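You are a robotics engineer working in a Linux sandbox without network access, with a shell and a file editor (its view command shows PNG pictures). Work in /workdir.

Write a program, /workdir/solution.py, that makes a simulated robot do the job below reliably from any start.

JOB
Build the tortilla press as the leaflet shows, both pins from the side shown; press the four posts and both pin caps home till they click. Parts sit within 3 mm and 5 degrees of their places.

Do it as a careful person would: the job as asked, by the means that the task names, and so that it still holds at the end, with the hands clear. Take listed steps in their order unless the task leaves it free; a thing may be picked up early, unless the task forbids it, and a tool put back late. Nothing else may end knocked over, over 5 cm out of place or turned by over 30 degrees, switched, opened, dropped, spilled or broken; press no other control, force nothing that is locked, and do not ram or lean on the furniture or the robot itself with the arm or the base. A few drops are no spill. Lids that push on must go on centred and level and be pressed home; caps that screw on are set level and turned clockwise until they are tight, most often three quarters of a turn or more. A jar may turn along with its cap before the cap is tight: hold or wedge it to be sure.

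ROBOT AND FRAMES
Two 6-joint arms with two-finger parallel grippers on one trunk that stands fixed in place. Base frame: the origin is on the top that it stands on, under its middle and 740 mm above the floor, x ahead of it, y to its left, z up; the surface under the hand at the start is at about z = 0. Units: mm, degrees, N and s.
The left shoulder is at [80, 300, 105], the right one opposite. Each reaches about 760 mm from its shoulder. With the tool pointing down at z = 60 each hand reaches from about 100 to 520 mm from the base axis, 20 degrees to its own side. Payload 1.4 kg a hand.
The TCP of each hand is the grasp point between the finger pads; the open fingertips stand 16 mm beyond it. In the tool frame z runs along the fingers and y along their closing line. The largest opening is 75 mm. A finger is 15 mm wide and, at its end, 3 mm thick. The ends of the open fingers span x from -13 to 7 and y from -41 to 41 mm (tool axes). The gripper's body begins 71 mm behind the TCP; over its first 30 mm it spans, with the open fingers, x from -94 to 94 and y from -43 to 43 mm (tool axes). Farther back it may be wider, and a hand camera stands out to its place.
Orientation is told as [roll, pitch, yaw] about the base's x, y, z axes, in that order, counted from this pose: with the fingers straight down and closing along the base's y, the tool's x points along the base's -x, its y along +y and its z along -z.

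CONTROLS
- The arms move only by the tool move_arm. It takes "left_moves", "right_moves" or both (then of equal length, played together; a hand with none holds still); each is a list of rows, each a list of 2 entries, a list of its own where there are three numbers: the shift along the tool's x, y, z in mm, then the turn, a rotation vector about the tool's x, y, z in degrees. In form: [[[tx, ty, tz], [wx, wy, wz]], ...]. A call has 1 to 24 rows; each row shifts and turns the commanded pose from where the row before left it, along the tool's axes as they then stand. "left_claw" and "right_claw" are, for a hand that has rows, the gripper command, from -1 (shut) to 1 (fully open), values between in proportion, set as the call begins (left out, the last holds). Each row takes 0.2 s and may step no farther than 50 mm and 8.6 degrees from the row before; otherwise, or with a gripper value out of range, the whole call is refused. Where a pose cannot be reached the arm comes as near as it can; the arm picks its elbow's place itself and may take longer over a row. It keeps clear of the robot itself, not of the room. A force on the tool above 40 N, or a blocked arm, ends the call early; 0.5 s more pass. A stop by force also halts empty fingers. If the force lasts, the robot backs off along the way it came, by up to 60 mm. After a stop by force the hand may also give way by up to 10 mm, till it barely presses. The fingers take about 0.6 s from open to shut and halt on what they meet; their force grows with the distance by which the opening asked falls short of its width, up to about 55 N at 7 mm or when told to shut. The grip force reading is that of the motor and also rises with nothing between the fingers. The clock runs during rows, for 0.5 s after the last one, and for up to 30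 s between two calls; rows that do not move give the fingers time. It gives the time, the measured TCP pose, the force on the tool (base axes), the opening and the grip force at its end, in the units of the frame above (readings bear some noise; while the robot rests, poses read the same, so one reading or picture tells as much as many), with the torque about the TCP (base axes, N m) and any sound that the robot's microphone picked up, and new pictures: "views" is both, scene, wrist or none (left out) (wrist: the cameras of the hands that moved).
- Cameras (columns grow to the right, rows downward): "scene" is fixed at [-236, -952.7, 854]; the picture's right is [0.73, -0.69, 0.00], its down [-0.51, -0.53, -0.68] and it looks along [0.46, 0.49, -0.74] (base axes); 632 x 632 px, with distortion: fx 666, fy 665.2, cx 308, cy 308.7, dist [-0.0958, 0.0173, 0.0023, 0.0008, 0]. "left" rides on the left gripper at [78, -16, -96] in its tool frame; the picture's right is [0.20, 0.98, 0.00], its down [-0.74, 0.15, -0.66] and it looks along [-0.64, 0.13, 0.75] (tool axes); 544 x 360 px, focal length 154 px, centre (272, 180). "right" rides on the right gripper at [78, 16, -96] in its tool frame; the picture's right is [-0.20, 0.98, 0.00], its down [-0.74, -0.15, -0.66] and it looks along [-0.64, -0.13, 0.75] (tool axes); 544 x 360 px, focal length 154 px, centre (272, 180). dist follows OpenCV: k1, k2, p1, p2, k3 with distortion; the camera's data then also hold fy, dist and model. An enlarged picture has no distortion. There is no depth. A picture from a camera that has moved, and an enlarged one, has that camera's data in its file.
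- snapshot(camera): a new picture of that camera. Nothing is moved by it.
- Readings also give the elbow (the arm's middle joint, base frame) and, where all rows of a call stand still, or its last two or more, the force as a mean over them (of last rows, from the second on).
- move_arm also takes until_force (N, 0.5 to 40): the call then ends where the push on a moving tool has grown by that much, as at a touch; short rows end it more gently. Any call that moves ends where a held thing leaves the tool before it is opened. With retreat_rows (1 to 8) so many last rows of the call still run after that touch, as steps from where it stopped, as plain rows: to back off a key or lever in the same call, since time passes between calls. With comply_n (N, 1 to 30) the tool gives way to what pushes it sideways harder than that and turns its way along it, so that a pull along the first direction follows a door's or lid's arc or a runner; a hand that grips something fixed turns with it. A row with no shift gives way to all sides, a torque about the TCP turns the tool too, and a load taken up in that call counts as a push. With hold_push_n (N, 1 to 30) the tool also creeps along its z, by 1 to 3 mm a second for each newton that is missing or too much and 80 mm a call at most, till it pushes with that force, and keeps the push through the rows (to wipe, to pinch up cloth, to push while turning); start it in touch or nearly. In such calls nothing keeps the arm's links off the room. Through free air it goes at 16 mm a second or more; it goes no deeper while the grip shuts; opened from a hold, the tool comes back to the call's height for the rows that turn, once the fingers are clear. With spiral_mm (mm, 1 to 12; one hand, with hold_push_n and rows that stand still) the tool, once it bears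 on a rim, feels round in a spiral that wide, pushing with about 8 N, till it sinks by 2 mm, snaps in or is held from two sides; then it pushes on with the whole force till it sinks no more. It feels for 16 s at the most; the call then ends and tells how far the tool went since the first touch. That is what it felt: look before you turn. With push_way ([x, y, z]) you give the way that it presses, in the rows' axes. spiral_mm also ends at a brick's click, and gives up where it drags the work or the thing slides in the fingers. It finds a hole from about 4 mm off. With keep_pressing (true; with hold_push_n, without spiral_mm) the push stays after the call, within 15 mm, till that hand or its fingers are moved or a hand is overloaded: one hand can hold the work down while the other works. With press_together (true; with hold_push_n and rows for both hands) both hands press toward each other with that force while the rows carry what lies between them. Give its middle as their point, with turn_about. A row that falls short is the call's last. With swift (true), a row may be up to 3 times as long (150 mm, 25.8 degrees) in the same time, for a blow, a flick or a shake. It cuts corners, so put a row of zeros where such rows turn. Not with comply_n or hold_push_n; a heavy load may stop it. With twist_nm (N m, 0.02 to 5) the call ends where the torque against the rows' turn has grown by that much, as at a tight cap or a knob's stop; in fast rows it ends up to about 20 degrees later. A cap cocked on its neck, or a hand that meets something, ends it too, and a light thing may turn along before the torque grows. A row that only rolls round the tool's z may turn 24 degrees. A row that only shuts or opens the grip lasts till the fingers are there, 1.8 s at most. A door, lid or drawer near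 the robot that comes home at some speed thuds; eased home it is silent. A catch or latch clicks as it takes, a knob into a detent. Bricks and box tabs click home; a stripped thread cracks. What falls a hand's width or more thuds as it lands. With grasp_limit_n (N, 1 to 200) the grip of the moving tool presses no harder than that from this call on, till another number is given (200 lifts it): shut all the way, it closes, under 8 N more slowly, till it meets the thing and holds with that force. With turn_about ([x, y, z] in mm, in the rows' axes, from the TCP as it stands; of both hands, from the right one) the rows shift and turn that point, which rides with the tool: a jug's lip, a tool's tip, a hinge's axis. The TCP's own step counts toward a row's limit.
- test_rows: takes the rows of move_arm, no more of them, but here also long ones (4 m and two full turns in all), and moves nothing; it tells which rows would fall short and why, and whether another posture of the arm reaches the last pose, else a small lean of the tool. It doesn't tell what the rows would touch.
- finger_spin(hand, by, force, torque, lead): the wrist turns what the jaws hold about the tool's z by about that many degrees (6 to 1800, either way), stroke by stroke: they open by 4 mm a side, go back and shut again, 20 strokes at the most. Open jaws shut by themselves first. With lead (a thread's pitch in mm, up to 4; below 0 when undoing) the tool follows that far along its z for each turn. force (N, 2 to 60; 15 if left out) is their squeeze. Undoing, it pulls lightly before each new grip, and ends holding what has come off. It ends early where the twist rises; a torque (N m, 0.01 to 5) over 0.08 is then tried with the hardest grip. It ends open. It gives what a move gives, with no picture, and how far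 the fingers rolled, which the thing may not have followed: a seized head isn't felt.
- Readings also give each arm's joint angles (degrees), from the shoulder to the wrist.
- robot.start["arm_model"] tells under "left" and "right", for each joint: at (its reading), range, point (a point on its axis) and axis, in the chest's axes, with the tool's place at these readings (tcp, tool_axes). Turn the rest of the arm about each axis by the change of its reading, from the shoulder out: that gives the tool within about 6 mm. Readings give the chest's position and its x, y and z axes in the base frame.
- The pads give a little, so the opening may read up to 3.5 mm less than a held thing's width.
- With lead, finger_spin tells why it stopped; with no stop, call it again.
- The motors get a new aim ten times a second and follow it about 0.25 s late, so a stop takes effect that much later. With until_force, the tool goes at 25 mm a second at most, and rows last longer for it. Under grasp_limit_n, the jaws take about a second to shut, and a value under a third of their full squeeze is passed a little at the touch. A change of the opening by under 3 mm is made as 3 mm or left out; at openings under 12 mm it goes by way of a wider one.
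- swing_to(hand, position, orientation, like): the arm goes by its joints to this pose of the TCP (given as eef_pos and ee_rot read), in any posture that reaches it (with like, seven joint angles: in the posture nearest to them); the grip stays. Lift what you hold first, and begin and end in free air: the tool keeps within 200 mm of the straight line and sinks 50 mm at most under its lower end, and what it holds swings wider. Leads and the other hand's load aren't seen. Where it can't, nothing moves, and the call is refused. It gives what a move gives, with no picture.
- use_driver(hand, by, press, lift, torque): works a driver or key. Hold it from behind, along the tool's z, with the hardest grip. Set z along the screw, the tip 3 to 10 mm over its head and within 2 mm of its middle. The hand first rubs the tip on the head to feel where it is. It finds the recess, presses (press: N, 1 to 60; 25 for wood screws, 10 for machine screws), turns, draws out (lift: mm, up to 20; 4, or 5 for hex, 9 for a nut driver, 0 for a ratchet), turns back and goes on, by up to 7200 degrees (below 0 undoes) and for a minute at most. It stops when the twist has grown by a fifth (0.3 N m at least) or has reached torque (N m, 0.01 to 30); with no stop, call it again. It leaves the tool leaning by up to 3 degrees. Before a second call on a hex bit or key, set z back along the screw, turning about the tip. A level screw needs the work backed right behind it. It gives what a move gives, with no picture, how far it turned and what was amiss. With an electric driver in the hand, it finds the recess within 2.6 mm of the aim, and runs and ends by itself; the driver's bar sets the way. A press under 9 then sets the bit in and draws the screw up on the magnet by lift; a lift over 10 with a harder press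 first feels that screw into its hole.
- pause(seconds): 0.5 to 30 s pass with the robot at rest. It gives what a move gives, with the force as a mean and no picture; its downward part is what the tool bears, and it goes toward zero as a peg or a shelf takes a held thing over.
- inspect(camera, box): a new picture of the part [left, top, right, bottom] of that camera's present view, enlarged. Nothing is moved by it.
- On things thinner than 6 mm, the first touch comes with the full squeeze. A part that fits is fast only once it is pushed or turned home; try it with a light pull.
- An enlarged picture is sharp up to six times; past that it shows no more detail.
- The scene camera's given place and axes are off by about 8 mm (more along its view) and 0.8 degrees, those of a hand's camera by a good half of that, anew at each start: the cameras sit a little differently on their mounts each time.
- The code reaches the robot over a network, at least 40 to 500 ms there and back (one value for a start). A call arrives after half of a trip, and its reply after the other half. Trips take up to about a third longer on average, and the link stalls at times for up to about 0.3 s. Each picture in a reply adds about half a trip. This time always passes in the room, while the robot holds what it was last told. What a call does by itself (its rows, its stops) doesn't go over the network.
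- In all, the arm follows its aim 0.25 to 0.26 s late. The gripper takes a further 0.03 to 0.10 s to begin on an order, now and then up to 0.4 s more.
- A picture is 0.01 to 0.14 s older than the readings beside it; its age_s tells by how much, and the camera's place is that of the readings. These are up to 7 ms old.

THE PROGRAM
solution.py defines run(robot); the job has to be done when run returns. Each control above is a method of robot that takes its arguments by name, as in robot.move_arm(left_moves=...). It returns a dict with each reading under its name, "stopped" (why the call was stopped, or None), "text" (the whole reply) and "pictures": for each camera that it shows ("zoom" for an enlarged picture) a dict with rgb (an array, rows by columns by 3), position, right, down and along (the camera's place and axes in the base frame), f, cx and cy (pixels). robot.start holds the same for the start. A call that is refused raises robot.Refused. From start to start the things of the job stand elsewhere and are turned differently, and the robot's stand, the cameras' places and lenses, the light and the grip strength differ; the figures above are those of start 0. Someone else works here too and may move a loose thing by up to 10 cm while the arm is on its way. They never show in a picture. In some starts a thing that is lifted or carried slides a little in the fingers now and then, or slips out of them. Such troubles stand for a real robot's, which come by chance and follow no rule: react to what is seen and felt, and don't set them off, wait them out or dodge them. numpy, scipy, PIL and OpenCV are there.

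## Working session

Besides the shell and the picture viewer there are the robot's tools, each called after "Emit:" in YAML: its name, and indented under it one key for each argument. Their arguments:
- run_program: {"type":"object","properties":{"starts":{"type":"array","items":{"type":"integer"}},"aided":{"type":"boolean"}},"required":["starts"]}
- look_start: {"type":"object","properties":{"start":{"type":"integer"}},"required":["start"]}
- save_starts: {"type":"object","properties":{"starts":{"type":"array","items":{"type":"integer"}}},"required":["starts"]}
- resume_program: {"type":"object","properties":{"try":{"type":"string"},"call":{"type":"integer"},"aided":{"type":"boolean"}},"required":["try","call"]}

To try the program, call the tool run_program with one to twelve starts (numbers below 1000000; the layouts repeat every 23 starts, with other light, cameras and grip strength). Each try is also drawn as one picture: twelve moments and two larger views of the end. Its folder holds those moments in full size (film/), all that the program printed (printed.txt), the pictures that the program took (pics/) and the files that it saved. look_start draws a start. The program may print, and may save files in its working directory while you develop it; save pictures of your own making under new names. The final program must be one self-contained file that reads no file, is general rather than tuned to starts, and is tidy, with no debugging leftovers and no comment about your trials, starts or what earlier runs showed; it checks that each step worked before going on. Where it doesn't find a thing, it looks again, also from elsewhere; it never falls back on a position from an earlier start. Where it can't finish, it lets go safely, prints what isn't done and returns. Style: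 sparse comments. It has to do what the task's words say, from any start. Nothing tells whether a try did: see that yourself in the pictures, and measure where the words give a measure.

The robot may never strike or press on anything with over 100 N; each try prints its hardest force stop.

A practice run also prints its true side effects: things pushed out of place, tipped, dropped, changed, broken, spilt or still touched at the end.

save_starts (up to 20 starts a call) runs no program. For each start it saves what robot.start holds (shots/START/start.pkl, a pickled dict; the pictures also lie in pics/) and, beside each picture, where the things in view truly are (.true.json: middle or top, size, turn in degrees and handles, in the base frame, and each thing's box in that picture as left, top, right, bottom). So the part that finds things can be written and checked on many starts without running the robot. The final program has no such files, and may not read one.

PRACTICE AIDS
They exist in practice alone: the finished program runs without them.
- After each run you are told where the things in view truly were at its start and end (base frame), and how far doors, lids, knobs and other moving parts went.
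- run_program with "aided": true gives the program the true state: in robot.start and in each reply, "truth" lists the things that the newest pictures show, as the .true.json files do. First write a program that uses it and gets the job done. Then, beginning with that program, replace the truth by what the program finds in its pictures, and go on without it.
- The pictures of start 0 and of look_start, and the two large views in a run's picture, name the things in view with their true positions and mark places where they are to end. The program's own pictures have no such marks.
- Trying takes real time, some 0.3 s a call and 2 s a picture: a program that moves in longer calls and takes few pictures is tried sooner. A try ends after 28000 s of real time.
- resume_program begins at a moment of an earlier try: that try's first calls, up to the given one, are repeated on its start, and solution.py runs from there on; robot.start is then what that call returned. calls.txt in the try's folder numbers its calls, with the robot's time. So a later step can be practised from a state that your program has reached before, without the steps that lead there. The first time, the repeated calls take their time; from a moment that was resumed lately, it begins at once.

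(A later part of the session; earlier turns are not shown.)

```bash
cd /workdir && cat src/a_geom.py src/b_kin.py src/e_arm.py
```

```text
from collections import namedtuple
from functools import lru_cache

import cv2
import numpy as np
from scipy.spatial import ConvexHull
from scipy.spatial.transform import Rotation

X, Y, Z = np.eye(3)
DOWN = np.diag([-1.0, 1.0, -1.0])


def unit(v):
    v = np.asarray(v, float)
    return v / max(np.linalg.norm(v), 1e-12)


def rot(vec_deg):
    return cv2.Rodrigues(np.radians(np.asarray(vec_deg, float)))[0]


def rotvec(R):
    return Rotation.from_matrix(R).as_rotvec(degrees=True)


def pose(R=None, p=(0, 0, 0)):
    T = np.eye(4)
    if R is not None:
        T[:3, :3] = R
    T[:3, 3] = p
    return T


def shift(x=0.0, y=0.0, z=0.0):
    return pose(None, (x, y, z))


def inv(T):
    return pose(T[:3, :3].T, -T[:3, :3].T @ T[:3, 3])


def apply(T, P):
    return np.asarray(P, float) @ T[:3, :3].T + T[:3, 3]


def flat(x, y, yaw, z=0.0):
    return pose(rot(Z * yaw), (x, y, z))


def about(point, turn):
    return shift(*point) @ pose(rot(turn)) @ shift(*np.negative(point))


def heading(v):
    return np.degrees(np.arctan2(v[1], v[0]))


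def wrap(a):
    return (a + 180.0) % 360.0 - 180.0


def apart(A, B):
    return np.linalg.norm(A[:3, 3] - B[:3, 3]), np.linalg.norm(rotvec(A[:3, :3].T @ B[:3, :3]))


def between(A, B, s):
    return pose(A[:3, :3] @ rot(s * rotvec(A[:3, :3].T @ B[:3, :3])), A[:3, 3] + s * (B[:3, 3] - A[:3, 3]))


class Chain:
    """Closed-form kinematics; joints are swing, shoulder, elbow, pitch, side tilt and roll."""
    LOW = np.array([-140.0, -70.0, 24.0, -87.0, -72.0, -117.0])
    HIGH = np.array([140.0, 115.0, 165.0, 87.0, 72.0, 117.0])

    def __init__(self, model, chest):
        P = np.array(model["point"]) + chest
        at, axes = model["at"], np.array(model["tool_axes"]).T
        self.foot = np.array([P[0, 0], P[0, 1], P[1, 2]])
        self.out = np.linalg.norm(P[1, :2] - P[0, :2])
        self.upper, self.fore = np.linalg.norm(P[3] - P[1]), np.linalg.norm(P[4] - P[3])
        self.bend = at[3] - np.degrees(np.arccos(unit(P[3] - P[1]) @ unit(P[4] - P[3])))
        roll = unit(model["axis"][6])
        wrist = P[6] + roll * ((P[5] - P[6]) @ roll)
        self.link = np.linalg.norm(wrist - P[4])
        self.wrist = axes.T @ (wrist - np.array(model["tcp"]) - chest)

    def joints(self, T):
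        """Takes one pose or many; one that is too far gives an elbow below its range."""
        w = T[..., :3, :3] @ self.wrist + T[..., :3, 3] - self.foot
        swing = np.arctan2(w[..., 1], w[..., 0])
        cos, sin = np.cos(swing)[..., None], np.sin(swing)[..., None]
        radial, across, up = cos * T[..., 0, :3] + sin * T[..., 1, :3], cos * T[..., 1, :3] - sin * T[..., 0, :3], T[..., 2, :3]
        pitch = np.arctan2(-radial[..., 2], -up[..., 2]) + np.pi
        r = np.hypot(w[..., 0], w[..., 1]) - self.out - self.link * np.sin(pitch)
        h = w[..., 2] - self.link * np.cos(pitch)
        c = (r * r + h * h - self.upper ** 2 - self.fore ** 2) / (2 * self.upper * self.fore)
        elbow = np.where(c < 1, np.arccos(np.clip(c, -1, 1)), 1 - c)
        shoulder = np.arctan2(r, h) - np.arctan2(self.fore * np.sin(elbow), self.upper + self.fore * np.cos(elbow))
        level = radial * np.cos(pitch)[..., None] - up * np.sin(pitch)[..., None]
        tilt, roll = np.arcsin(np.clip(across[..., 2], -1, 1)), np.arctan2(-level[..., 1], level[..., 0])
        q = np.degrees(np.stack([swing, shoulder, elbow, pitch - shoulder - elbow, tilt, roll], -1))
        return q + [0, 0, self.bend, -self.bend, 0, 0]

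    def slack(self, q):
        return np.minimum(q - self.LOW, self.HIGH - q).min(-1)

    def bones(self, q):
        swing, a, b, c = np.radians([q[0], q[1], q[1] + q[2] - self.bend, q[1] + q[2] + q[3]])
        radial = np.array([np.cos(swing), np.sin(swing), 0])
        steps = [self.foot + radial * self.out]
        steps += [n * (radial * np.sin(t) + Z * np.cos(t)) for n, t in ((self.upper, a), (self.fore, b), (self.link, c))]
        return np.cumsum(steps, axis=0)

    def tool(self, q):
        R = rot(Z * q[0]) @ rot(Y * (q[1] + q[2] + q[3])) @ rot(-X * q[4]) @ rot(Z * q[5])
        return pose(R, self.bones(q)[3] - R @ self.wrist)


class Trouble(Exception):
    """A step went wrong and may be tried again."""


class Arm:
    """Moves a hand in true poses; a filter learns from the pictures how these differ from the readings."""
    LASTING = [1.5, 1.5, 1.5, 2.5, 2.5, 2.5, 10, 10, 3, 0.25, 0.3, 0.7, 0.8]
    PASSING = np.array([0.3, 0.25, 0.3, 0.4, 0.4, 0.4])
    PLAY = np.array([0.12, 0.03, 0.04, 0.1, 0.1, 0.1])
    STIFFNESS = np.array([6, 6, 6, 0.26, 0.24, 0.24])
    LIMB_BALLS = 15

    def __init__(self, cell, side):
        start = cell.robot.start
        self.cell, self.side, self.sign = cell, side, 1 if side == "left" else -1
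        self.chain = Chain(start["arm_model"][side], np.array(start["chest position"]))
        self.errors = np.zeros(19)
        self.doubt = np.diag(np.concatenate([self.LASTING, self.PASSING]) ** 2)
        self.hand, self.limbs = Thing(side + " hand"), Thing(side + " arm", T=np.eye(4))
        self.held = self.grip = self.first_grip = self.width = self.q = self.gap = None
        self.take_readings(start)
        self.aim = self.read
        self.mount = inv(self.read) @ camera_pose(cell.picture(side))
        self.camera_y = -16 * self.sign

    def take_readings(self, reply):
        R = Rotation.from_euler("xyz", reply[self.side + "_ee_rot"], degrees=True).as_matrix() @ DOWN
        self.read = pose(R, reply[self.side + "_eef_pos"])
        self.force = np.array(reply[self.side + "_force"])
        q, gap = self.chain.joints(self.read), reply[self.side + "_finger_gap"]
        travel = 0 if self.q is None else np.linalg.norm(q - self.q)
        if travel > 0.25:
            keep = np.concatenate([np.ones(13), np.exp(-travel / 120 - (self.PLAY / self.PASSING) ** 2 / 2)])
            self.errors *= keep
            self.doubt *= np.outer(keep, keep)
            self.doubt[13:, 13:] += np.diag((1 - keep[13:] ** 2) * self.PASSING ** 2)
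        if self.gap is None or abs(gap - self.gap) > 0.15:
            self.gap, self.hand.shape = gap, gripper_shape(max(gap, 0))
        self.q = q
        self.set_hand(self.true_pose(q, self.errors))

    def set_hand(self, T):
        self.hand.T = T
        if self.held:
            self.held.T = T @ self.grip

    def joint_errors(self, q, errors):
        lever = np.cumsum((np.sin(np.radians(np.cumsum(q[1:4]) - [0, self.chain.bend, 0])) * [2.6, 2.5, 1.3])[::-1])[::-1]
        sideways = np.sin(np.radians(q[4])) * np.cos(np.radians(q[1:4].sum()))
        return errors[:6] + errors[13:] + np.concatenate([[0], errors[9:13] * [lever[0] - 3, lever[1] - 2, lever[2], sideways], [0]])

    def true_pose(self, q, errors):
        return shift(*errors[6:9]) @ self.chain.tool(q + self.joint_errors(q, errors))

    def joints_for(self, T):
        true = self.chain.joints(shift(*-self.errors[6:9]) @ T)
        return true - self.joint_errors(true - self.errors[:6], self.errors)

    def rough_joints(self, T):
        return self.chain.joints(shift(*-self.errors[6:9]) @ T) - self.errors[:6]

    def sensitivity(self):
        back = inv(self.true_pose(self.q, self.errors))
        return np.column_stack([10 * twist(back @ self.true_pose(self.q, self.errors + 0.1 * d)) for d in np.eye(19)])

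    def spread(self):
        J = self.sensitivity()
        return np.linalg.cholesky(J @ self.doubt @ J.T + 1e-4 * np.eye(6))

    def loosen(self, times):
        self.doubt[13:, 13:] += np.diag((times * self.PASSING) ** 2)

    def learn(self):
        """Takes in the hand's pose as just fitted."""
        J, seen = self.sensitivity(), self.hand.T
        if self.held:
            self.grip = inv(seen) @ self.held.T
            distance, angle = apart(inv(self.grip) @ Cell.PAD, inv(self.first_grip) @ Cell.PAD)
            if distance > 3.5 or angle > 4:
                self.first_grip = self.grip
        S = J @ self.doubt @ J.T + 1e-4 * np.eye(6)
        K = self.doubt @ J.T @ np.linalg.inv(S)
        for _ in range(2):
            self.errors = self.errors + K @ twist(inv(self.true_pose(self.q, self.errors)) @ seen)
        self.doubt = self.doubt - K @ (S - self.hand.covariance) @ K.T
        self.loosen(0.1)
        self.set_hand(self.true_pose(self.q, self.errors))

    def bones(self, q):
        """Shoulder, elbow, the knee of the forearm, wrist, and the wrist's last motor."""
        q = q + self.errors[:6]
        b, swing = self.chain.bones(q) + self.errors[6:9], rot(Z * q[0])
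        return b[0], b[1], b[1] - 55 * (swing @ rot(Y * q[1:3].sum()))[:, 0], b[2], b[3] - 45 * (swing @ rot(Y * q[1:4].sum()))[:, 0]

    def balls(self, T, gap, q):
        """Gripper and limbs as balls in the room."""
        own, (shoulder, elbow, knee, wrist, motor) = gripper_balls(int(round(gap)), self.camera_y), self.bones(q)
        centres = np.vstack([apply(T, own[:, :3]), np.linspace(shoulder, elbow, 8)[1:], np.linspace(knee, wrist, 7), motor])
        return centres, np.concatenate([own[:, 3], [42] * 6, [55, 52, 50], [45] * 5, [40]])

    def dress(self):
        shoulder, elbow, knee, wrist, motor = self.bones(self.q)
        s = self.limbs.shape = Shape().solid(beam(shoulder * (1, 1, 0), shoulder + 30 * Z, 54))
        for a, b, radius in ((shoulder, elbow, 46), (elbow, knee, 50), (knee, wrist, 46), (wrist, motor, 44)):
            s.solid(beam(a - 36 * unit(b - a), b + 36 * unit(b - a), radius))
        s.solid(apply(self.hand.T, beam((-20, 0, -108), (98, self.camera_y * 1.2, -96), 16)))

    def rows_to(self, aims):
        rows = []
        for T in aims:
            step = twist(inv(self.aim) @ T)
            rows.append([step[:3].tolist(), step[3:].tolist()])
            self.aim = T
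        return rows

    def objection(self, path):
        """What the robot says to a way through these joint angles; nothing moves."""
        aim, rows = self.aim, self.rows_to([self.chain.tool(q) for q in path[::-1 - (len(path) - 1) // 24][::-1]])
        self.aim = aim
        return self.cell.robot.test_rows(**{self.side + "_moves": rows})["text"]

    def can_hold(self, T):
        """The other arm counts only once it is parked."""
        text = self.objection([self.joints_for(T)])
        return "no clear posture" not in text or "other arm" in text and not self.cell.parked(self.cell.other(self))

    def send(self, aims, gap=None, touching=False, **options):
        """Runs through poses given as they are read."""
        if gap is not None:
            options[self.side + "_claw"] = float(np.clip(gap / 37.5 - 1, -1, 1))
        for i in range(0, len(aims), 24):
            reply = self.cell.move(**{self.side + "_moves": self.rows_to(aims[i:i + 24])}, **options)
            if reply["stopped"] or "out of reach" in reply["text"]:
                break
        self.keep_track(reply, touching)
        return reply

    def keep_track(self, reply, touching):
        """The commanded pose is not told; in free air the readings scatter about it."""
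        distance, angle = apart(self.aim, self.read)
        if reply["stopped"] or "out of reach" in reply["text"] or not touching and (distance > 3.5 or angle > 1.5):
            self.aim = self.read
        elif not touching:
            self.aim = between(self.aim, self.read, 0.2)

    def aim_for(self, T):
        q = self.joints_for(T)
        if self.chain.slack(q) < -3:
            raise Trouble(f"the {self.side} hand cannot reach its aim")
        return self.chain.tool(q)

    def pushing(self, T, point, force):
        """The aim that holds the soft joints in a pose while a point of the hand pushes with a force."""
        q, point = self.joints_for(T), apply(inv(T), point)
        levers = np.array([apply(self.chain.tool(q + d) - self.chain.tool(q - d), point) for d in np.eye(6)]) / np.radians(2000)
        return self.chain.tool(q + levers @ force / self.STIFFNESS)

    def lines(self, poses, pace):
        return self.steps(map(self.aim_for, poses), pace)

    def steps(self, ends, pace):
        aims = [self.aim]
        for end in ends:
            start, (distance, angle) = aims[-1], apart(aims[-1], end)
            aims += [between(start, end, s) for s in eased(max(distance / pace, angle / 6))]
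        return aims[1:]

    def glide(self, T, pace=16, **options):
        return self.send(self.lines([T], pace), **options)

    def lift(self, height):
        q = np.clip(self.joints_for(backed(self.hand.T, height)), Chain.LOW - 2, Chain.HIGH + 2)
        self.send(self.steps([self.chain.tool(q)], 14))

    def trace(self, poses, pace):
        return self.send(self.lines(poses, pace), touching=True)

    def arrive(self, T, back):
        """Always comes in from the same side, so that the lag of the joints repeats and is made up for."""
        around = 4 * unit(np.cross(Z, T[:3, 3] - self.chain.foot))
        if self.send(self.lines([shift(*(back + around)) @ T, shift(*0.3 * back) @ T, T], 12))["stopped"]:
            raise Trouble(f"the {self.side} hand was stopped")
        self.aim = self.read

    def settle(self, T, pace=16, within=2.5):
        for _ in range(3):
            if self.glide(T, pace)["stopped"]:
                raise Trouble(f"the {self.side} hand was stopped")
            if apart(self.hand.T, T)[0] < within:
                return
        if apart(self.hand.T, T)[0] > 5:
            raise Trouble(f"the {self.side} hand does not get to its aim")

    def wiggle(self, end, sides, rows=18, period=6):
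        """Goes to a pose given as it is read, circling by two sideways offsets that fade at the end."""
        k = np.arange(1, rows + 1)
        size, turn = np.minimum(1, np.minimum(k / 2, (rows - k) / 3)), 2 * np.pi * k / period
        offsets = np.outer(size * np.sin(turn), sides[0]) + np.outer(size * np.cos(turn), sides[1])
        return self.send([shift(*d) @ between(self.aim, end, s) for d, s in zip(offsets, k / rows)], touching=True)

    def follow(self, path, gap=None):
        path = [self.chain.joints(self.aim), *path[1:]]
        dense = np.vstack([np.linspace(a, b, 2 + int(np.abs(b - a).max() / 2)) for a, b in zip(path, path[1:])])
        poses = [self.chain.tool(q) for q in dense]
        pace = 32 if self.held else 44
        effort = [max(*np.divide(apart(A, B), (pace, 7.8)), np.abs(b - a).max() / 12) for A, B, a, b in zip(poses, poses[1:], dense, dense[1:])]
        length = np.concatenate([[0], np.cumsum(np.add(effort, 1e-6))])
        at = length[-1] * eased(length[-1])
        return self.send([self.chain.tool(q) for q in np.column_stack([np.interp(at, length, j) for j in dense.T])], gap)

    def set_gap(self, gap):
        self.send([self.aim] * 2, gap, touching=True)


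def backed(tool, height):
    """The tool's pose moved as straight up as it can be without its fingers closing in on what is between them."""
    return shift(*height * unit(Z - tool[:3, 1] * np.clip(tool[2, 1], -0.8, 0.8))) @ tool


def eased(length):
    """Fractions of a way that is so many full steps long, starting and ending gently."""
    n = 1
    while True:
        k = np.arange(n)
        steps = np.minimum(1, np.minimum(0.5 * (k + 1), 0.3 * (n - k)))
        if steps.sum() >= length:
            return np.cumsum(steps) / steps.sum()
        n += 1
```

```bash
cd /workdir && cat src/f_cell.py src/h_plan.py
```

```text
def table_grid(step):
    x, y = np.meshgrid(np.arange(-60, 760, step), np.arange(-860, 860, step))
    return np.column_stack([x.ravel(), y.ravel(), np.zeros(x.size)])


Match = namedtuple("Match", "merit agreed seen worst")


class Lost(Trouble):
    def __init__(self, thing):
        super().__init__(f"the {thing.name} is not seen where it was expected")
        self.thing = thing


class Part(Thing):
    """A thing that rests on the table or on its parent, with the doubt about its pose (room axes)."""
    STILL = np.array([1.5, 1.5, 0.2, 0.15, 0.15, 0.6])
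    PUT = np.array([2.5, 2.5, 0.3, 0.5, 0.5, 3.0])

    def __init__(self, name, shape, T=None, parent=None):
        super().__init__(name, shape, T)
        self.parent, self.doubt, self.floor, self.built = parent, self.PUT, None, False

    def middle(self):
        C = self.shape.corners()
        return apply(self.T, (C.min(0) + C.max(0)) / 2)

    def corners(self):
        return apply(self.T, self.shape.corners())

    def level(self):
        if self.floor is not None:
            up = self.T[:3, np.abs(self.T[2, :3]).argmax()]
            up, c = up * np.sign(up[2]), self.middle()
            self.T = pose(rot(unit(np.cross(up, Z)) * np.degrees(np.arccos(min(up[2], 1)))), c) @ shift(*-c) @ self.T
        low = self.corners()[:, 2].min()
        if self.floor is not None or low < 3:
            self.T = shift(0, 0, (self.floor or 0) - low) @ self.T


class Cell:
    """The robot, what it knows of the table, and how it looks and gets about."""
    IN_HAND = np.array([2.0, 0.4, 2.0, 1.2, 3.0, 1.0])
    PAD = shift(-0.5, 0, 9)

    def __init__(self, robot):
        self.robot, self.things, self.clicks = robot, [], 0
        self.pictures = dict(robot.start["pictures"])
        self.arms = [Arm(self, side) for side in ("left", "right")]
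        self.scene = Thing("scene camera", T=camera_pose(self.picture("scene")))
        stand = Shape().solid(beam(0 * Z, 85 * Z, 54)).solid(beam((0, 0, 60), (-180, 0, 720), 27))
        for arm in self.arms:
            foot = arm.chain.foot * (1, 1, 0)
            stand.solid(foot + corners_of((-35, -104, 30), (34, 104, 58)))
        self.stand = Thing("stand", stand, np.eye(4))
        eye, along = self.scene.T[:3, 3], self.scene.T[:3, 2]
        grid, self.rests = table_grid(30), {}
        self.keep_in_sight(grid[(np.linalg.norm(grid - eye + along * eye[2] / along[2], axis=1) < 400) & (grid[:, 0] > 60)])

    def picture(self, camera):
        if camera not in self.pictures:
            self.pictures[camera] = self.robot.snapshot(camera=camera)["pictures"][camera]
        return self.pictures[camera]

    def named(self, name):
        return [t for t in self.things if t.name == name]

    def other(self, arm):
        return self.arms[self.arms[0] is arm]

    def move(self, **call):
        reply = self.robot.move_arm(**call)
        for arm in self.arms:
            arm.take_readings(reply)
        return self.listen(reply)

    def push(self, pushes, force):
        """Each hand holds its pose and pushes at its point along its direction."""
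        ends = {arm: (arm.aim, arm.pushing(T, point, force * way)) for arm, (T, point, way) in pushes.items()}
        shares = eased(max(apart(*pair)[0] for pair in ends.values()) / 6)
        reply = self.move(**{arm.side + "_moves": arm.rows_to([between(*pair, s) for s in shares]) for arm, pair in ends.items()})
        for arm in pushes:
            arm.keep_track(reply, True)
        return reply

    def press(self, pushes):
        """Pushes harder and harder, then lets off; true if something clicked."""
        clicks = self.clicks
        for force in range(2, 51, 4):
            reply = self.push(pushes, force)
            log('  press', force, *[(twist(inv(T) @ arm.hand.T).round(1), arm.force) for arm, (T, _, _) in pushes.items()])
            if reply["stopped"] or self.clicks > clicks:
                break
        self.push(pushes, 0)
        return self.clicks > clicks

    def listen(self, reply):
        self.clicks += any("heard" in line and ("snap" in line or "click" in line) for line in reply["text"].lower().splitlines())
        return reply

    def carry(self, thing, T, but=()):
        """Gives a thing a new pose and takes along what lies on it."""
        change, thing.T = T @ inv(thing.T), T
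        for t in self.things:
            if t.parent is thing and t not in but:
                self.carry(t, change @ t.T, but)

    def screens(self, eye):
        for arm in self.arms:
            arm.dress()
        out = [(self.stand, 3)] + [(t, 0.7) for t in self.things]
        out += [(arm.hand, 0.9 if arm is eye else 3) for arm in self.arms]
        return out + [(arm.limbs, 3) for arm in self.arms if arm is not eye]

    def view(self, eye, picture):
        """eye is an arm, or None for the scene camera."""
        return View(picture, eye.hand if eye else self.scene, eye.mount if eye else np.eye(4), self.screens(eye))

    def enlarge(self, eye, box):
        reply = self.robot.inspect(camera=eye.side if eye else "scene", box=[int(v) for v in box])
        return self.listen(reply)["pictures"]["zoom"]

    def frame(self, eye, points, margin):
        """The box round some points in a camera's plain picture, that picture's size, and its pixels per mm."""
        p = self.picture(eye.side if eye else "scene")
        size = np.array(p["rgb"].shape[1::-1])
        C = apply(inv(eye.hand.T @ eye.mount if eye else self.scene.T), points)
        depth = np.maximum(C[:, 2:], 30)
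        xy = C[:, :2] / depth
        xy = xy * (1 + p.get("dist", [0])[0] * np.minimum((xy ** 2).sum(1, keepdims=True), 1))
        lo, hi = (np.clip(p["f"] * v + (p["cx"], p["cy"]), 0, size) for v in ((xy - margin / depth).min(0), (xy + margin / depth).max(0)))
        return lo, hi, size, p["f"] / np.median(depth)

    def zoom(self, eye, points, margin=10):
        lo, hi, size, _ = self.frame(eye, points, margin)
        half = size / 2 * max(1 / 6, *((hi - lo) / size))
        middle = np.clip((lo + hi) / 2, half, size - half)
        return self.view(eye, self.enlarge(eye, [*(middle - half), *(middle + half)]))

    def mosaic(self, eye, points, detail):
        """One picture of some points, put together from enlarged ones, with about so many pixels per mm."""
        lo, hi, size, plain = self.frame(eye, points, 0)
        counts = np.ceil((hi - lo + 1) / size * np.clip(0.9 * detail / plain, 1, 6)).astype(int)
        half = size / 2 * np.clip(1.06 * ((hi - lo) / counts / size).max(), 1 / 6, 1)
        middles = [np.clip(lo + (hi - lo) * (np.array(at) + 0.5) / counts, half, size - half) for at in np.ndindex(*counts)]
        tiles = [self.enlarge(eye, [*(middle - half), *(middle + half)]) for middle in middles]
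        f = np.median([t["f"] for t in tiles])
        spans = np.array([(np.array([(0, 0), size]) - (t["cx"], t["cy"])) * f / t["f"] for t in tiles])
        origin = spans[:, 0].min(0)
        rgb = np.zeros((*np.int32(spans[:, 1].max(0) - origin)[::-1], 3), np.uint8)
        for t, span in zip(tiles, spans):
            scale = f / t["f"]
            warp = np.column_stack([scale * np.eye(2), span[0] - origin + (scale - 1) / 2])
            cv2.warpAffine(np.ascontiguousarray(t["rgb"]), warp, rgb.shape[1::-1], rgb, cv2.INTER_LINEAR, cv2.BORDER_TRANSPARENT)
        return self.view(eye, dict(rgb=rgb, f=f, cx=-origin[0], cy=-origin[1]))

    def witness(self, eye, thing, focus, margin):
        """A further view with its camera fitted to the thing, or None if it shows too little of that."""
        view = self.zoom(eye, focus, margin)
        camera = view.carrier = Thing(T=view.carrier.T)
        spreads = [(shift(*thing.middle()), np.hypot(thing.doubt, (4, 4, 3, 0.4, 0.4, 0.7)))] + ([(eye.hand.T, eye.spread())] if eye else [])
        camera.T = thing.T @ inv(search([view], thing, spreads)) @ camera.T
        share, count = fit([(view, thing)], [camera], [Tie(None, camera, *spreads[0])])[0]
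        return view if share > 0.65 and share * count > 40 else None

    def observe(self, arm, resting, focus, margin=10, witness=None, play=IN_HAND):
        """Refines the pose of a hand, of resting things, which lie on the first of them, and, given play, of what it holds."""
        views = [self.zoom(arm, focus, margin + 2 * np.linalg.norm(arm.spread()[:3]))] + [witness] * bool(witness)
        for thing in resting:
            thing.level()
        hidden = [t for t in resting if all(len(view.samples(t)[0]) < 16 for view in views)]
        if hidden == resting and arm.held:
            return
        resting = [t for t in resting[:-1] if t not in hidden] + resting[-1:]
        everything = self.things + [view.carrier for view in views]
        before, results = [t.T for t in everything], []
        for times in (1, 2.5, 5):
            results.append((self.match(arm, views, resting, times, play), [(t.T, t.covariance) for t in everything]))
            for t, T in zip(everything, before):
                t.T = T
            if results[-1][0].agreed > 0.76:
                break
        match, state = max(results, key=lambda r: r[0].merit)
        if match.seen < 0.5:
            raise Lost(match.worst)
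        for t, (T, covariance) in zip(everything, state):
            t.T, t.covariance = T, covariance
        arm.learn()
        for thing in resting:
            thing.doubt = np.minimum(thing.doubt, Part.STILL if thing.floor is not None else 1.5)

    def match(self, arm, views, resting, times, play):
        """Fits all poses with so many times the usual doubt; what strays far has to fit the better for it."""
        root, held, cameras = resting[0], [arm.held] * bool(arm.held and play.any()), [view.carrier for view in views]
        spreads = {t: (shift(*t.middle()), t.doubt * (times, times, 1, 1, 1, times)) for t in resting}
        ties = [Tie(None, root, *spreads[root]), Tie(None, arm.hand, arm.hand.T, arm.spread())]
        ties += [Tie(root, camera, spreads[root][0], (3, 3, 3, 0.5, 0.5, 0.5)) for camera in cameras[1:]]
        loose, in_hand = [Tie(root, t, *spreads[t]) for t in resting[1:]], times * play
        if held:
            loose.append(Tie(arm.hand, Thing(T=arm.hand.T @ arm.first_grip), arm.hand.T @ self.PAD, in_hand))
            loose[-1].b = arm.held
        T = search(views[:1], root, [spreads[root], (arm.hand.T, arm.spread() * (0.8 + 0.4 * times))])
        arm.set_hand(root.T @ inv(T) @ arm.hand.T)
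        was = root.T
        fit([(view, root) for view in views], [root] + cameras, ties)
        root.T, now = was, root.T
        self.carry(root, now)
        arm.set_hand(arm.hand.T)
        for thing in resting[1:]:
            self.carry(thing, search(views, thing, [(shift(*thing.middle()), spreads[thing][1])], 600))
        if held:
            arm.held.T = search(views, arm.held, [(arm.hand.T @ self.PAD, in_hand)], 900)
        things, was = resting + held, [t.T for t in resting]
        quality = fit([(view, thing) for view in views for thing in things], things + cameras, ties + loose, 4.0)
        for thing, T in zip(resting, was):
            thing.T, now = T, thing.T
            self.carry(thing, now, resting)
        if not held:
            arm.set_hand(arm.hand.T)
        shares, counts = np.reshape(quality, (len(views), len(things), 2)).T
        seen = (shares * np.minimum(1, shares * counts / 15)).max(1)
        agreed = np.minimum(np.average(shares, 1, np.minimum(counts, 50) + 1e-6), seen)
        strain = sum(((times * tie.strain()) ** 2).sum() for tie in ties[:1] + loose)
        return Match(agreed.sum() - min(0.008 * strain, 0.25), agreed.min(), seen.min(), things[seen.argmin()])

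    def gaps(self, centres, radii, ignore=()):
        """How far each ball is from the table and the things on it."""
        out = centres[:, 2] - radii
        for thing in self.things + [self.stand]:
            if thing not in ignore:
                P = apply(inv(thing.T), centres)
                for solid in thing.shape.solids:
                    if (((P - solid.centre) ** 2).sum(1) < (solid.radius + radii + 30) ** 2).any():
                        out = np.minimum(out, solid.distance(P) - radii)
        return out

    def drop(self, part):
        """How far a part can go straight down before it touches something."""
        P = apply(part.T, part.shape.edges[::10, :3])
        return next((d for d in range(0, 400, 2) if self.gaps(P - d * Z, np.zeros(len(P)), [part]).min() < 0), 0)

    def room(self, arm, T, gap, ignore=(), q=None):
        """The clearance of each ball of the arm as a multiple of what it should have."""
        q = arm.rough_joints(T) if q is None else q
        centres, radii = arm.balls(T, gap, q)
        needed = np.minimum(1.3 + 0.07 * np.linalg.norm(centres - apply(T, self.PAD[:3, 3]), axis=1), 16)
        needed[:24] = 2.0
        gaps, (shoulder, elbow) = self.gaps(centres, radii, ignore), arm.bones(q)[:2]
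        P, axis = centres[:-Arm.LIMB_BALLS] - shoulder, unit(elbow - shoulder)
        own = np.linalg.norm(P - np.outer(np.maximum(P @ axis, 0), axis), axis=1) - radii[:len(P)] - 40
        gaps[:len(P)] = np.minimum(gaps[:len(P)], own)
        return gaps / needed

    @staticmethod
    def spacing(a, b):
        return (np.linalg.norm(a[0][:, None] - b[0], axis=2) - a[1][:, None] - b[1]).min()

    def freedom(self, arm, q, gap):
        T, other = arm.true_pose(q, arm.errors), self.other(arm)
        free = self.room(arm, T, gap, [arm.held], q)
        free[:24] /= 5
        free = [free.min()]
        mine, theirs = arm.balls(T, gap, q), other.balls(other.hand.T, other.gap, other.q)
        if arm.held:
            P = np.vstack([arm.held.shape.edges[::14, :3], arm.held.shape.corners()])
            load = apply(T @ arm.grip, P), np.zeros(len(P))
            free.append(self.gaps(*load, [arm.held]).min() / 12)
            mine = np.vstack([mine[0], load[0]]), np.concatenate([mine[1], load[1]])
        return min(*free, self.spacing(mine, theirs) / 30)

    def raised(self, arm, q, up, back):
        T = arm.chain.tool(q)
        out = (T[:3, 3] - arm.chain.foot) * (1, 1, 0)
        inward = unit(out) * min(back, max(np.linalg.norm(out) - 230, 0))
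        return np.clip(arm.chain.joints(shift(*(up * Z - inward)) @ T), Chain.LOW + (1, 1, 12, 1, 1, 1), Chain.HIGH - 1)

    def route(self, arm, goal, gap):
        """A way by the joints that keeps clear of everything known, or None."""
        ends = [self.freedom(arm, q, gap) for q in (arm.q, goal)]
        best = (0.55, None)
        for up, back in ((0, 0), (30, 0), (65, 15), (60, 110), (110, 60), (120, 200), (190, 130), (200, 300)):
            path = [arm.q] + [self.raised(arm, q, up, back) for q in (arm.q, goal) if up] + [goal]
            Q = np.vstack([np.linspace(a, b, 2 + int(np.abs((b - a) * (1, 1, 1, 0.5, 0.5, 0.4)).max() / 2.5))[1:] for a, b in zip(path, path[1:])])
            least = 9
            for q in Q[:-1]:
                wanted = min(1.5, *(max(0.8 * e, 0.05) + np.abs(q - p).max() / 25 for e, p in zip(ends, (arm.q, goal))))
                least = min(least, (self.freedom(arm, q, gap) - min(0, *ends)) / wanted)
                if least < best[0]:
                    break
            if least > best[0] and "would meet" not in arm.objection(Q):
                best = least, path
            if best[0] >= 1:
                break
        return best[1]

    def rise(self, arm):
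        """Lifts an empty hand till its fingers could shut on nothing."""
        height = max(range(0, 71, 10), key=lambda h: min(self.freedom(arm, arm.rough_joints(backed(arm.hand.T, h)), 0), 1))
        if height:
            arm.lift(height)

    def travel(self, arm, goal, gap=None):
        """Goes to a pose or to joint angles."""
        goal = arm.joints_for(goal) if goal.ndim == 2 else goal
        if arm.chain.slack(goal) < -3:
            raise Trouble(f"the {arm.side} hand cannot reach its aim")
        if gap is not None and gap < arm.gap - 2:
            self.rise(arm)
        widest = max(arm.gap, gap or 0)
        path = self.route(arm, goal, widest)
        if path is None:
            raise Trouble(f"the {arm.side} hand finds no free way")
        if arm.follow(path, gap)["stopped"] or apart(arm.read, arm.chain.tool(goal))[0] > 25:
            raise Trouble(f"the {arm.side} hand was stopped on its way")

    def parked(self, arm):
        return np.abs(self.rests[arm] - arm.q).max() < 5

    def park(self, arm):
        """Sends an arm to wait; the other one goes first if it bars the way."""
        if not self.parked(arm):
            try:
                self.travel(arm, self.rests[arm])
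            except Trouble:
                for mover in (self.other(arm), arm):
                    self.travel(mover, self.rests[mover])

    def keep_in_sight(self, points):
        """Chooses for each arm a place to wait where it hides few of the points from the scene camera."""
        eye = self.scene.T[:3, 3]
        rays = (points - eye) / np.linalg.norm(points - eye, axis=1, keepdims=True)

        def cost(arm, q):
            centres, radii = arm.balls(arm.chain.tool(q), 75, q)
            hidden = ((centres - eye) ** 2).sum(1) - (rays @ (centres - eye).T) ** 2 < (radii + 10) ** 2
            return hidden.any(1).mean() + abs(q[0]) / 1500 + q[1] / 800

        for arm in self.arms:
            choices = [np.array([swing * arm.sign, *bends, 0, 0.0]) for swing in range(55, 131, 15) for bends in ((-18, 105, 70), (0, 88, 69))]
            self.rests[arm] = min(choices, key=lambda q: cost(arm, q))

    def overlook(self, target, distance, ways=(-Z,), arms=None, showing=None):
        """Brings one of the hands' cameras to look at a point, as nearly as it can in one of the ways; it may have to show a thing's points."""
        sight = pose(rot(-Y * 14))
        leaning = [unit(way + lean * side) for way in ways for lean in (0.02, 0.3, 0.6, 1.0) for side in spokes(way, 8)]
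        poses = np.array([pose(np.column_stack([x, np.cross(z, x), z]), target - far * distance * z) @ inv(sight)
                          for far in (1, 0.8) for z in leaning for x in spokes(z, 12)])
        choices = []
        for arm in arms or self.arms:
            q = arm.rough_joints(poses @ shift(*-arm.mount[:3, 3]))
            slack, probe = arm.chain.slack(q), self.view(arm, self.picture(arm.side))
            probe.screens = [(t, margin) for t, margin in probe.screens if t is not arm.hand]
            cost = 6 * (1 - (poses[:, :3, :3] @ sight[:3, 2] @ np.transpose(ways)).max(1)) + np.abs(q - arm.q).max(1) / 400
            cost += np.maximum(15 - slack, 0) / 30 + 1 - np.linalg.norm(poses[:, :3, 3] - target, axis=1) / distance
            choices += [(c, arm, joints, probe) for c, joints in zip(cost[slack > 3], q[slack > 3])]
        for _, arm, q, probe in sorted(choices, key=lambda c: c[0])[:150 * len(ways)]:
            probe.carrier = Thing(T=arm.true_pose(q, arm.errors))
            if probe.carrier.T[2, 3] > 125 and (not showing or probe.shows(*showing).mean() > 0.85):
                if self.freedom(arm, q, arm.gap) > 2 and self.route(arm, q, arm.gap):
                    self.travel(arm, q)
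                    return arm
        return None

    def find_fingers(self, arm):
        """Finds where the hand's camera truly sits from the outline of the fingers."""
        camera, sights = Thing(T=np.eye(4)), []
        for gap, half in ((75, 84), (24, 57)):
            if abs(arm.gap - gap) > 3:
                arm.set_gap(gap)
            p = self.picture(arm.side)
            box = [p["cx"] - half, p["cy"] - half / 1.5, p["cx"] + half, p["cy"] + half / 1.5]
            fingers = gripper_shape(arm.gap)
            fingers.solids = []
            sights.append((View(self.enlarge(arm, box), camera, arm.mount), Thing("fingers", fingers, np.eye(4))))
        spread = (arm.mount, np.array([4.5, 4.5, 8, 0.4, 0.4, 0.4]))
        tie, results = Tie(None, camera, *spread), []
        for view, fingers in sights:
            camera.T = np.eye(4)
            camera.T = inv(search([view], fingers, [spread], 3000))
            results.append((min(share for share, _ in fit(sights, [camera], [tie], 8.0)), camera.T))
        share, T = max(results, key=lambda r: r[0])
        if share > 0.7:
            arm.mount = T @ arm.mount
        return share > 0.7


Grasp = namedtuple("Grasp", "T width opening cost")
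Transfer = namedtuple("Transfer", "arm grasp source target")


def grasp(point, closing, approach, width, cost=0.0, spare=13):
    """The tool's pose on a part, with the pads' middle at the point."""
    y, z = unit(closing), unit(approach)
    return Grasp(pose(np.column_stack([np.cross(y, z), y, z]), point) @ inv(Cell.PAD), width, min(width + spare, 75), cost)


def post_grasps(width, height):
    out = []
    for flip in (-1, 1):
        for closing, face, across, depth in ((X, Y, width, 8), (Y, X, 16, width / 2)):
            for angle in np.arange(-180, 180, 7.5):
                back = np.cos(np.radians(angle)) * Z + np.sin(np.radians(angle)) * face
                aside = face * np.clip(2 * back @ face, -1, 1) * max(11.3 - depth, 0)
                out.append(grasp(aside + (height - 11) * Z, flip * closing, -back, across, 0.3 * (across == 16)))
                if 35 < abs(angle) < 145:
                    out.append(grasp(aside + height / 2 * Z, flip * closing, -back, across))
                if abs(abs(angle) - 90) < 20 or abs(angle) > 130:
                    out += [grasp(aside + z * Z, flip * closing, -back, across, 1.5, 7) for z in (9, height - 8)]
        if height < 66:
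            out += [grasp(3.3 * side * Y + height / 2 * Z, flip * Z, -side * Y + lean * X, height, 1.0, 11)
                    for side in (-1, 1) for lean in (-0.3, 0, 0.3)]
    return out


def bar_grasps(middle, z, offsets):
    return [grasp((middle + dx, 0, z), flip * Y, rot(Y * tilt) @ -Z, 30, (dx / 25) ** 2, 16)
            for flip in (-1, 1) for tilt in range(-45, 46, 5) for dx in offsets]


def fitting(shape, grasps):
    """The grasps in which the open gripper keeps off the part itself."""
    def clear(g):
        balls = gripper_balls(int(g.opening), 0)
        return min((s.distance(apply(g.T, balls[:, :3])) - balls[:, 3]).min() for s in shape.solids) > 4

    return [g for g in grasps if clear(g)]


def pin_grasps():
    return [grasp((0, -2.5, 2.2), flip * X, rot(X * tilt) @ -Z, 18, spare=11) for flip in (-1, 1) for tilt in range(-55, 56, 5)]


def cap_grasps():
    out = []
    for flip in (-1, 1):
        out += [grasp((0, 3, 2.2), flip * X, rot(X * tilt) @ -Z, 18, spare=11) for tilt in range(-55, 56, 5)]
        out += [grasp((0, 4.5, 3.5), flip * X, rot(X * tilt) @ -Z, 18, 0.5, 11) for tilt in range(-65, -39, 5)]
        out += [grasp((0, -4.5, 3.5), flip * X, rot(X * tilt) @ -Z, 18, 0.5, 11) for tilt in range(40, 66, 5)]
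        out += [grasp(4.2 * Z, flip * Y, rot(Y * tilt) @ -Z, 18, abs(tilt) / 40, 11) for tilt in (-20, 0, 20)]
    return out


def head_pushes():
    """Poses of the shut fingers in which their tips bear on the back of a pin's head."""
    tip, knee = (np.array([(x, side * y, z) for x in xs for side in (-1, 1)]) for xs, y, z in (((6, -6.5), 3, 16), ((6.5, -31), 7.2, -11.5)))
    out = []
    for yaw in range(0, 360, 15):
        for lean in range(10, 56, 8):
            R = rot(X * lean) @ rot(Z * yaw) @ DOWN
            ahead = (tip @ R[1]).max()
            if (knee @ R[1]).max() < ahead + 2:
                centre = R @ (0, 0, 16)
                out.append(Grasp(pose(R, (-centre[0], -8 - ahead, -2.5 - centre[2])), 0, 0, 0.0))
    return out


def spun(T, angles):
    """Poses of a round part that differ only by a turn about its axis."""
    y = T[:3, 1]
    x = unit(np.cross(y, Z)) if abs(y[2]) < 0.9 else T[:3, 0]
    return [pose(np.column_stack([x, y, np.cross(x, y)]), T[:3, 3]) @ pose(rot(Y * a)) for a in angles]


class Station:
    """Equivalent poses of a part, the way in and the push beyond (room offsets), and a price on tool poses."""

    def __init__(self, poses, ways=((0, 0, 40),), push=(0, 0, 0), cost=0.0, price=None, on=None):
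        self.poses, self.ways, self.push, self.cost, self.price, self.on = np.array(poses), ways, push, cost, price, on
        self.helper, self.opening = [], 75


def tilt_of(tools):
    return np.degrees(np.arccos(np.clip(-tools[..., 2, 2], -1, 1)))


class Planner:
    """Finds the cheapest series of up to four pick-and-place transfers; clearances are checked as needed."""
    EXTREMES = np.array([(78, 0, -96, 18), (-92, 30, -45, 0), (-92, -30, -45, 0), (-44, 0, -180, 40)], float)
    TRANSFER = 7.0

    def __init__(self, cell, part, grasps, stations, failed=()):
        self.cell, self.part, self.grasps, self.stations, self.failed = cell, part, grasps, stations, failed
        self.frames = np.array([g.T for g in grasps])
        self.costs = [np.hstack([self.posture_costs(arm, s) for arm in cell.arms]) for s in stations]
        self.checked = set()

    def posture_costs(self, arm, station):
        tools = station.poses[:, None] @ self.frames
        cost = (tilt_of(tools) / 45) ** 2 + station.cost
        for way in [station.push, *station.ways]:
            q = arm.rough_joints(shift(*way) @ tools)
            slack = arm.chain.slack(q)
            extra = (np.maximum(13 - slack, 0) / 6) ** 2 + (np.maximum(75 - q[..., 2], 0) / 30) ** 2
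            cost = cost + np.where(slack < 2, np.inf, extra) / (1 + len(station.ways))
        for T in [T for culprit, T in self.failed if culprit is arm]:
            near = np.linalg.norm(tools[..., :3, 3] - T[:3, 3], axis=-1) < 30
            cost = cost + 2.5 * (near & ((tools[..., :3, :3] * T[:3, :3]).sum((-1, -2)) > 2.96))
        low = (tools[..., 2, :3] @ self.EXTREMES[:, :3].T + tools[..., 2, 3:] - self.EXTREMES[:, 3]).min(-1)
        return np.where((low < 6) | (tilt_of(tools) > 68), np.inf, cost + (station.price(arm, tools) if station.price else 0))

    def check(self, s, k):
        """Adds the cost of tight clearance to a choice; true if that had been done already."""
        v = self.costs[s][:, k].argmin()
        if (s, v, k) in self.checked:
            return True
        self.checked.add((s, v, k))
        station, arm, g = self.stations[s], self.cell.arms[k // len(self.grasps)], self.grasps[k % len(self.grasps)]
        tool = station.poses[v] @ g.T
        opening = min(g.opening, station.opening)
        states = [(w, opening) for w in (0 * Z, *station.ways, np.array(station.ways[0]) / 2)] + [(0 * Z, g.width)]
        room = np.min([self.cell.room(arm, shift(*w) @ tool, gap, [self.part]) for w, gap in states], 0)
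        other, own = self.cell.other(arm), arm.balls(tool, opening, arm.rough_joints(tool))
        company = [other.balls(other.true_pose(q, other.errors), 40, q) for q in (self.cell.rests[other], *station.helper)]
        tips, rest = room[:24].min(), min(room[24:].min(), *(self.cell.spacing(own, balls) / 24 for balls in company))
        cost = 6 * max(1.0 - tips, 0) ** 2 + 4 * max(1.5 - rest, 0) ** 2 + 20 * (min(tips, rest) < 0.5)
        cramped = min(np.linalg.norm(tool[:2, 3] - solid.centre[:2]) for solid in self.cell.stand.shape.solids) < 220
        self.costs[s][v, k] += cost if min(tips, rest) > 0.1 and (not cramped or arm.can_hold(tool)) else np.inf
        return False

    def solve(self):
        """Station 0 is where the part is and the last one where it has to go."""
        own = np.tile([g.cost + self.TRANSFER for g in self.grasps], 2)
        C = np.array([c.min(0) for c in self.costs])
        for _ in range(6000):
            at, layers = np.where(np.arange(len(C)) == 0, 0, np.inf), []
            for _ in range(4):
                taking = at[:-1, None] + C[:-1]
                putting = taking.min(0) + own + C
                at = putting.min(1)
                layers.append((at[-1], taking, putting))
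            depth = int(np.argmin([layer[0] for layer in layers]))
            self.total = layers[depth][0]
            if not np.isfinite(self.total):
                break
            steps, target = [], len(C) - 1
            for _, taking, putting in layers[depth::-1]:
                k = putting[target].argmin()
                steps.insert(0, (taking[:, k].argmin(), k, target))
                target = steps[0][0]
            touched = [(s, k) for a, k, b in steps for s in (a, b)]
            if all([self.check(s, k) for s, k in touched]):
                n = len(self.grasps)
                return [Transfer(self.cell.arms[k // n], self.grasps[k % n], self.chosen(a, k), self.chosen(b, k)) for a, k, b in steps]
            for s, k in touched:
                C[s, k] = self.costs[s][:, k].min()
        raise Trouble(f"no hand can bring the {self.part.name} to its place")

    def chosen(self, s, k):
        return self.stations[s], self.stations[s].poses[self.costs[s][:, k].argmin()]
```

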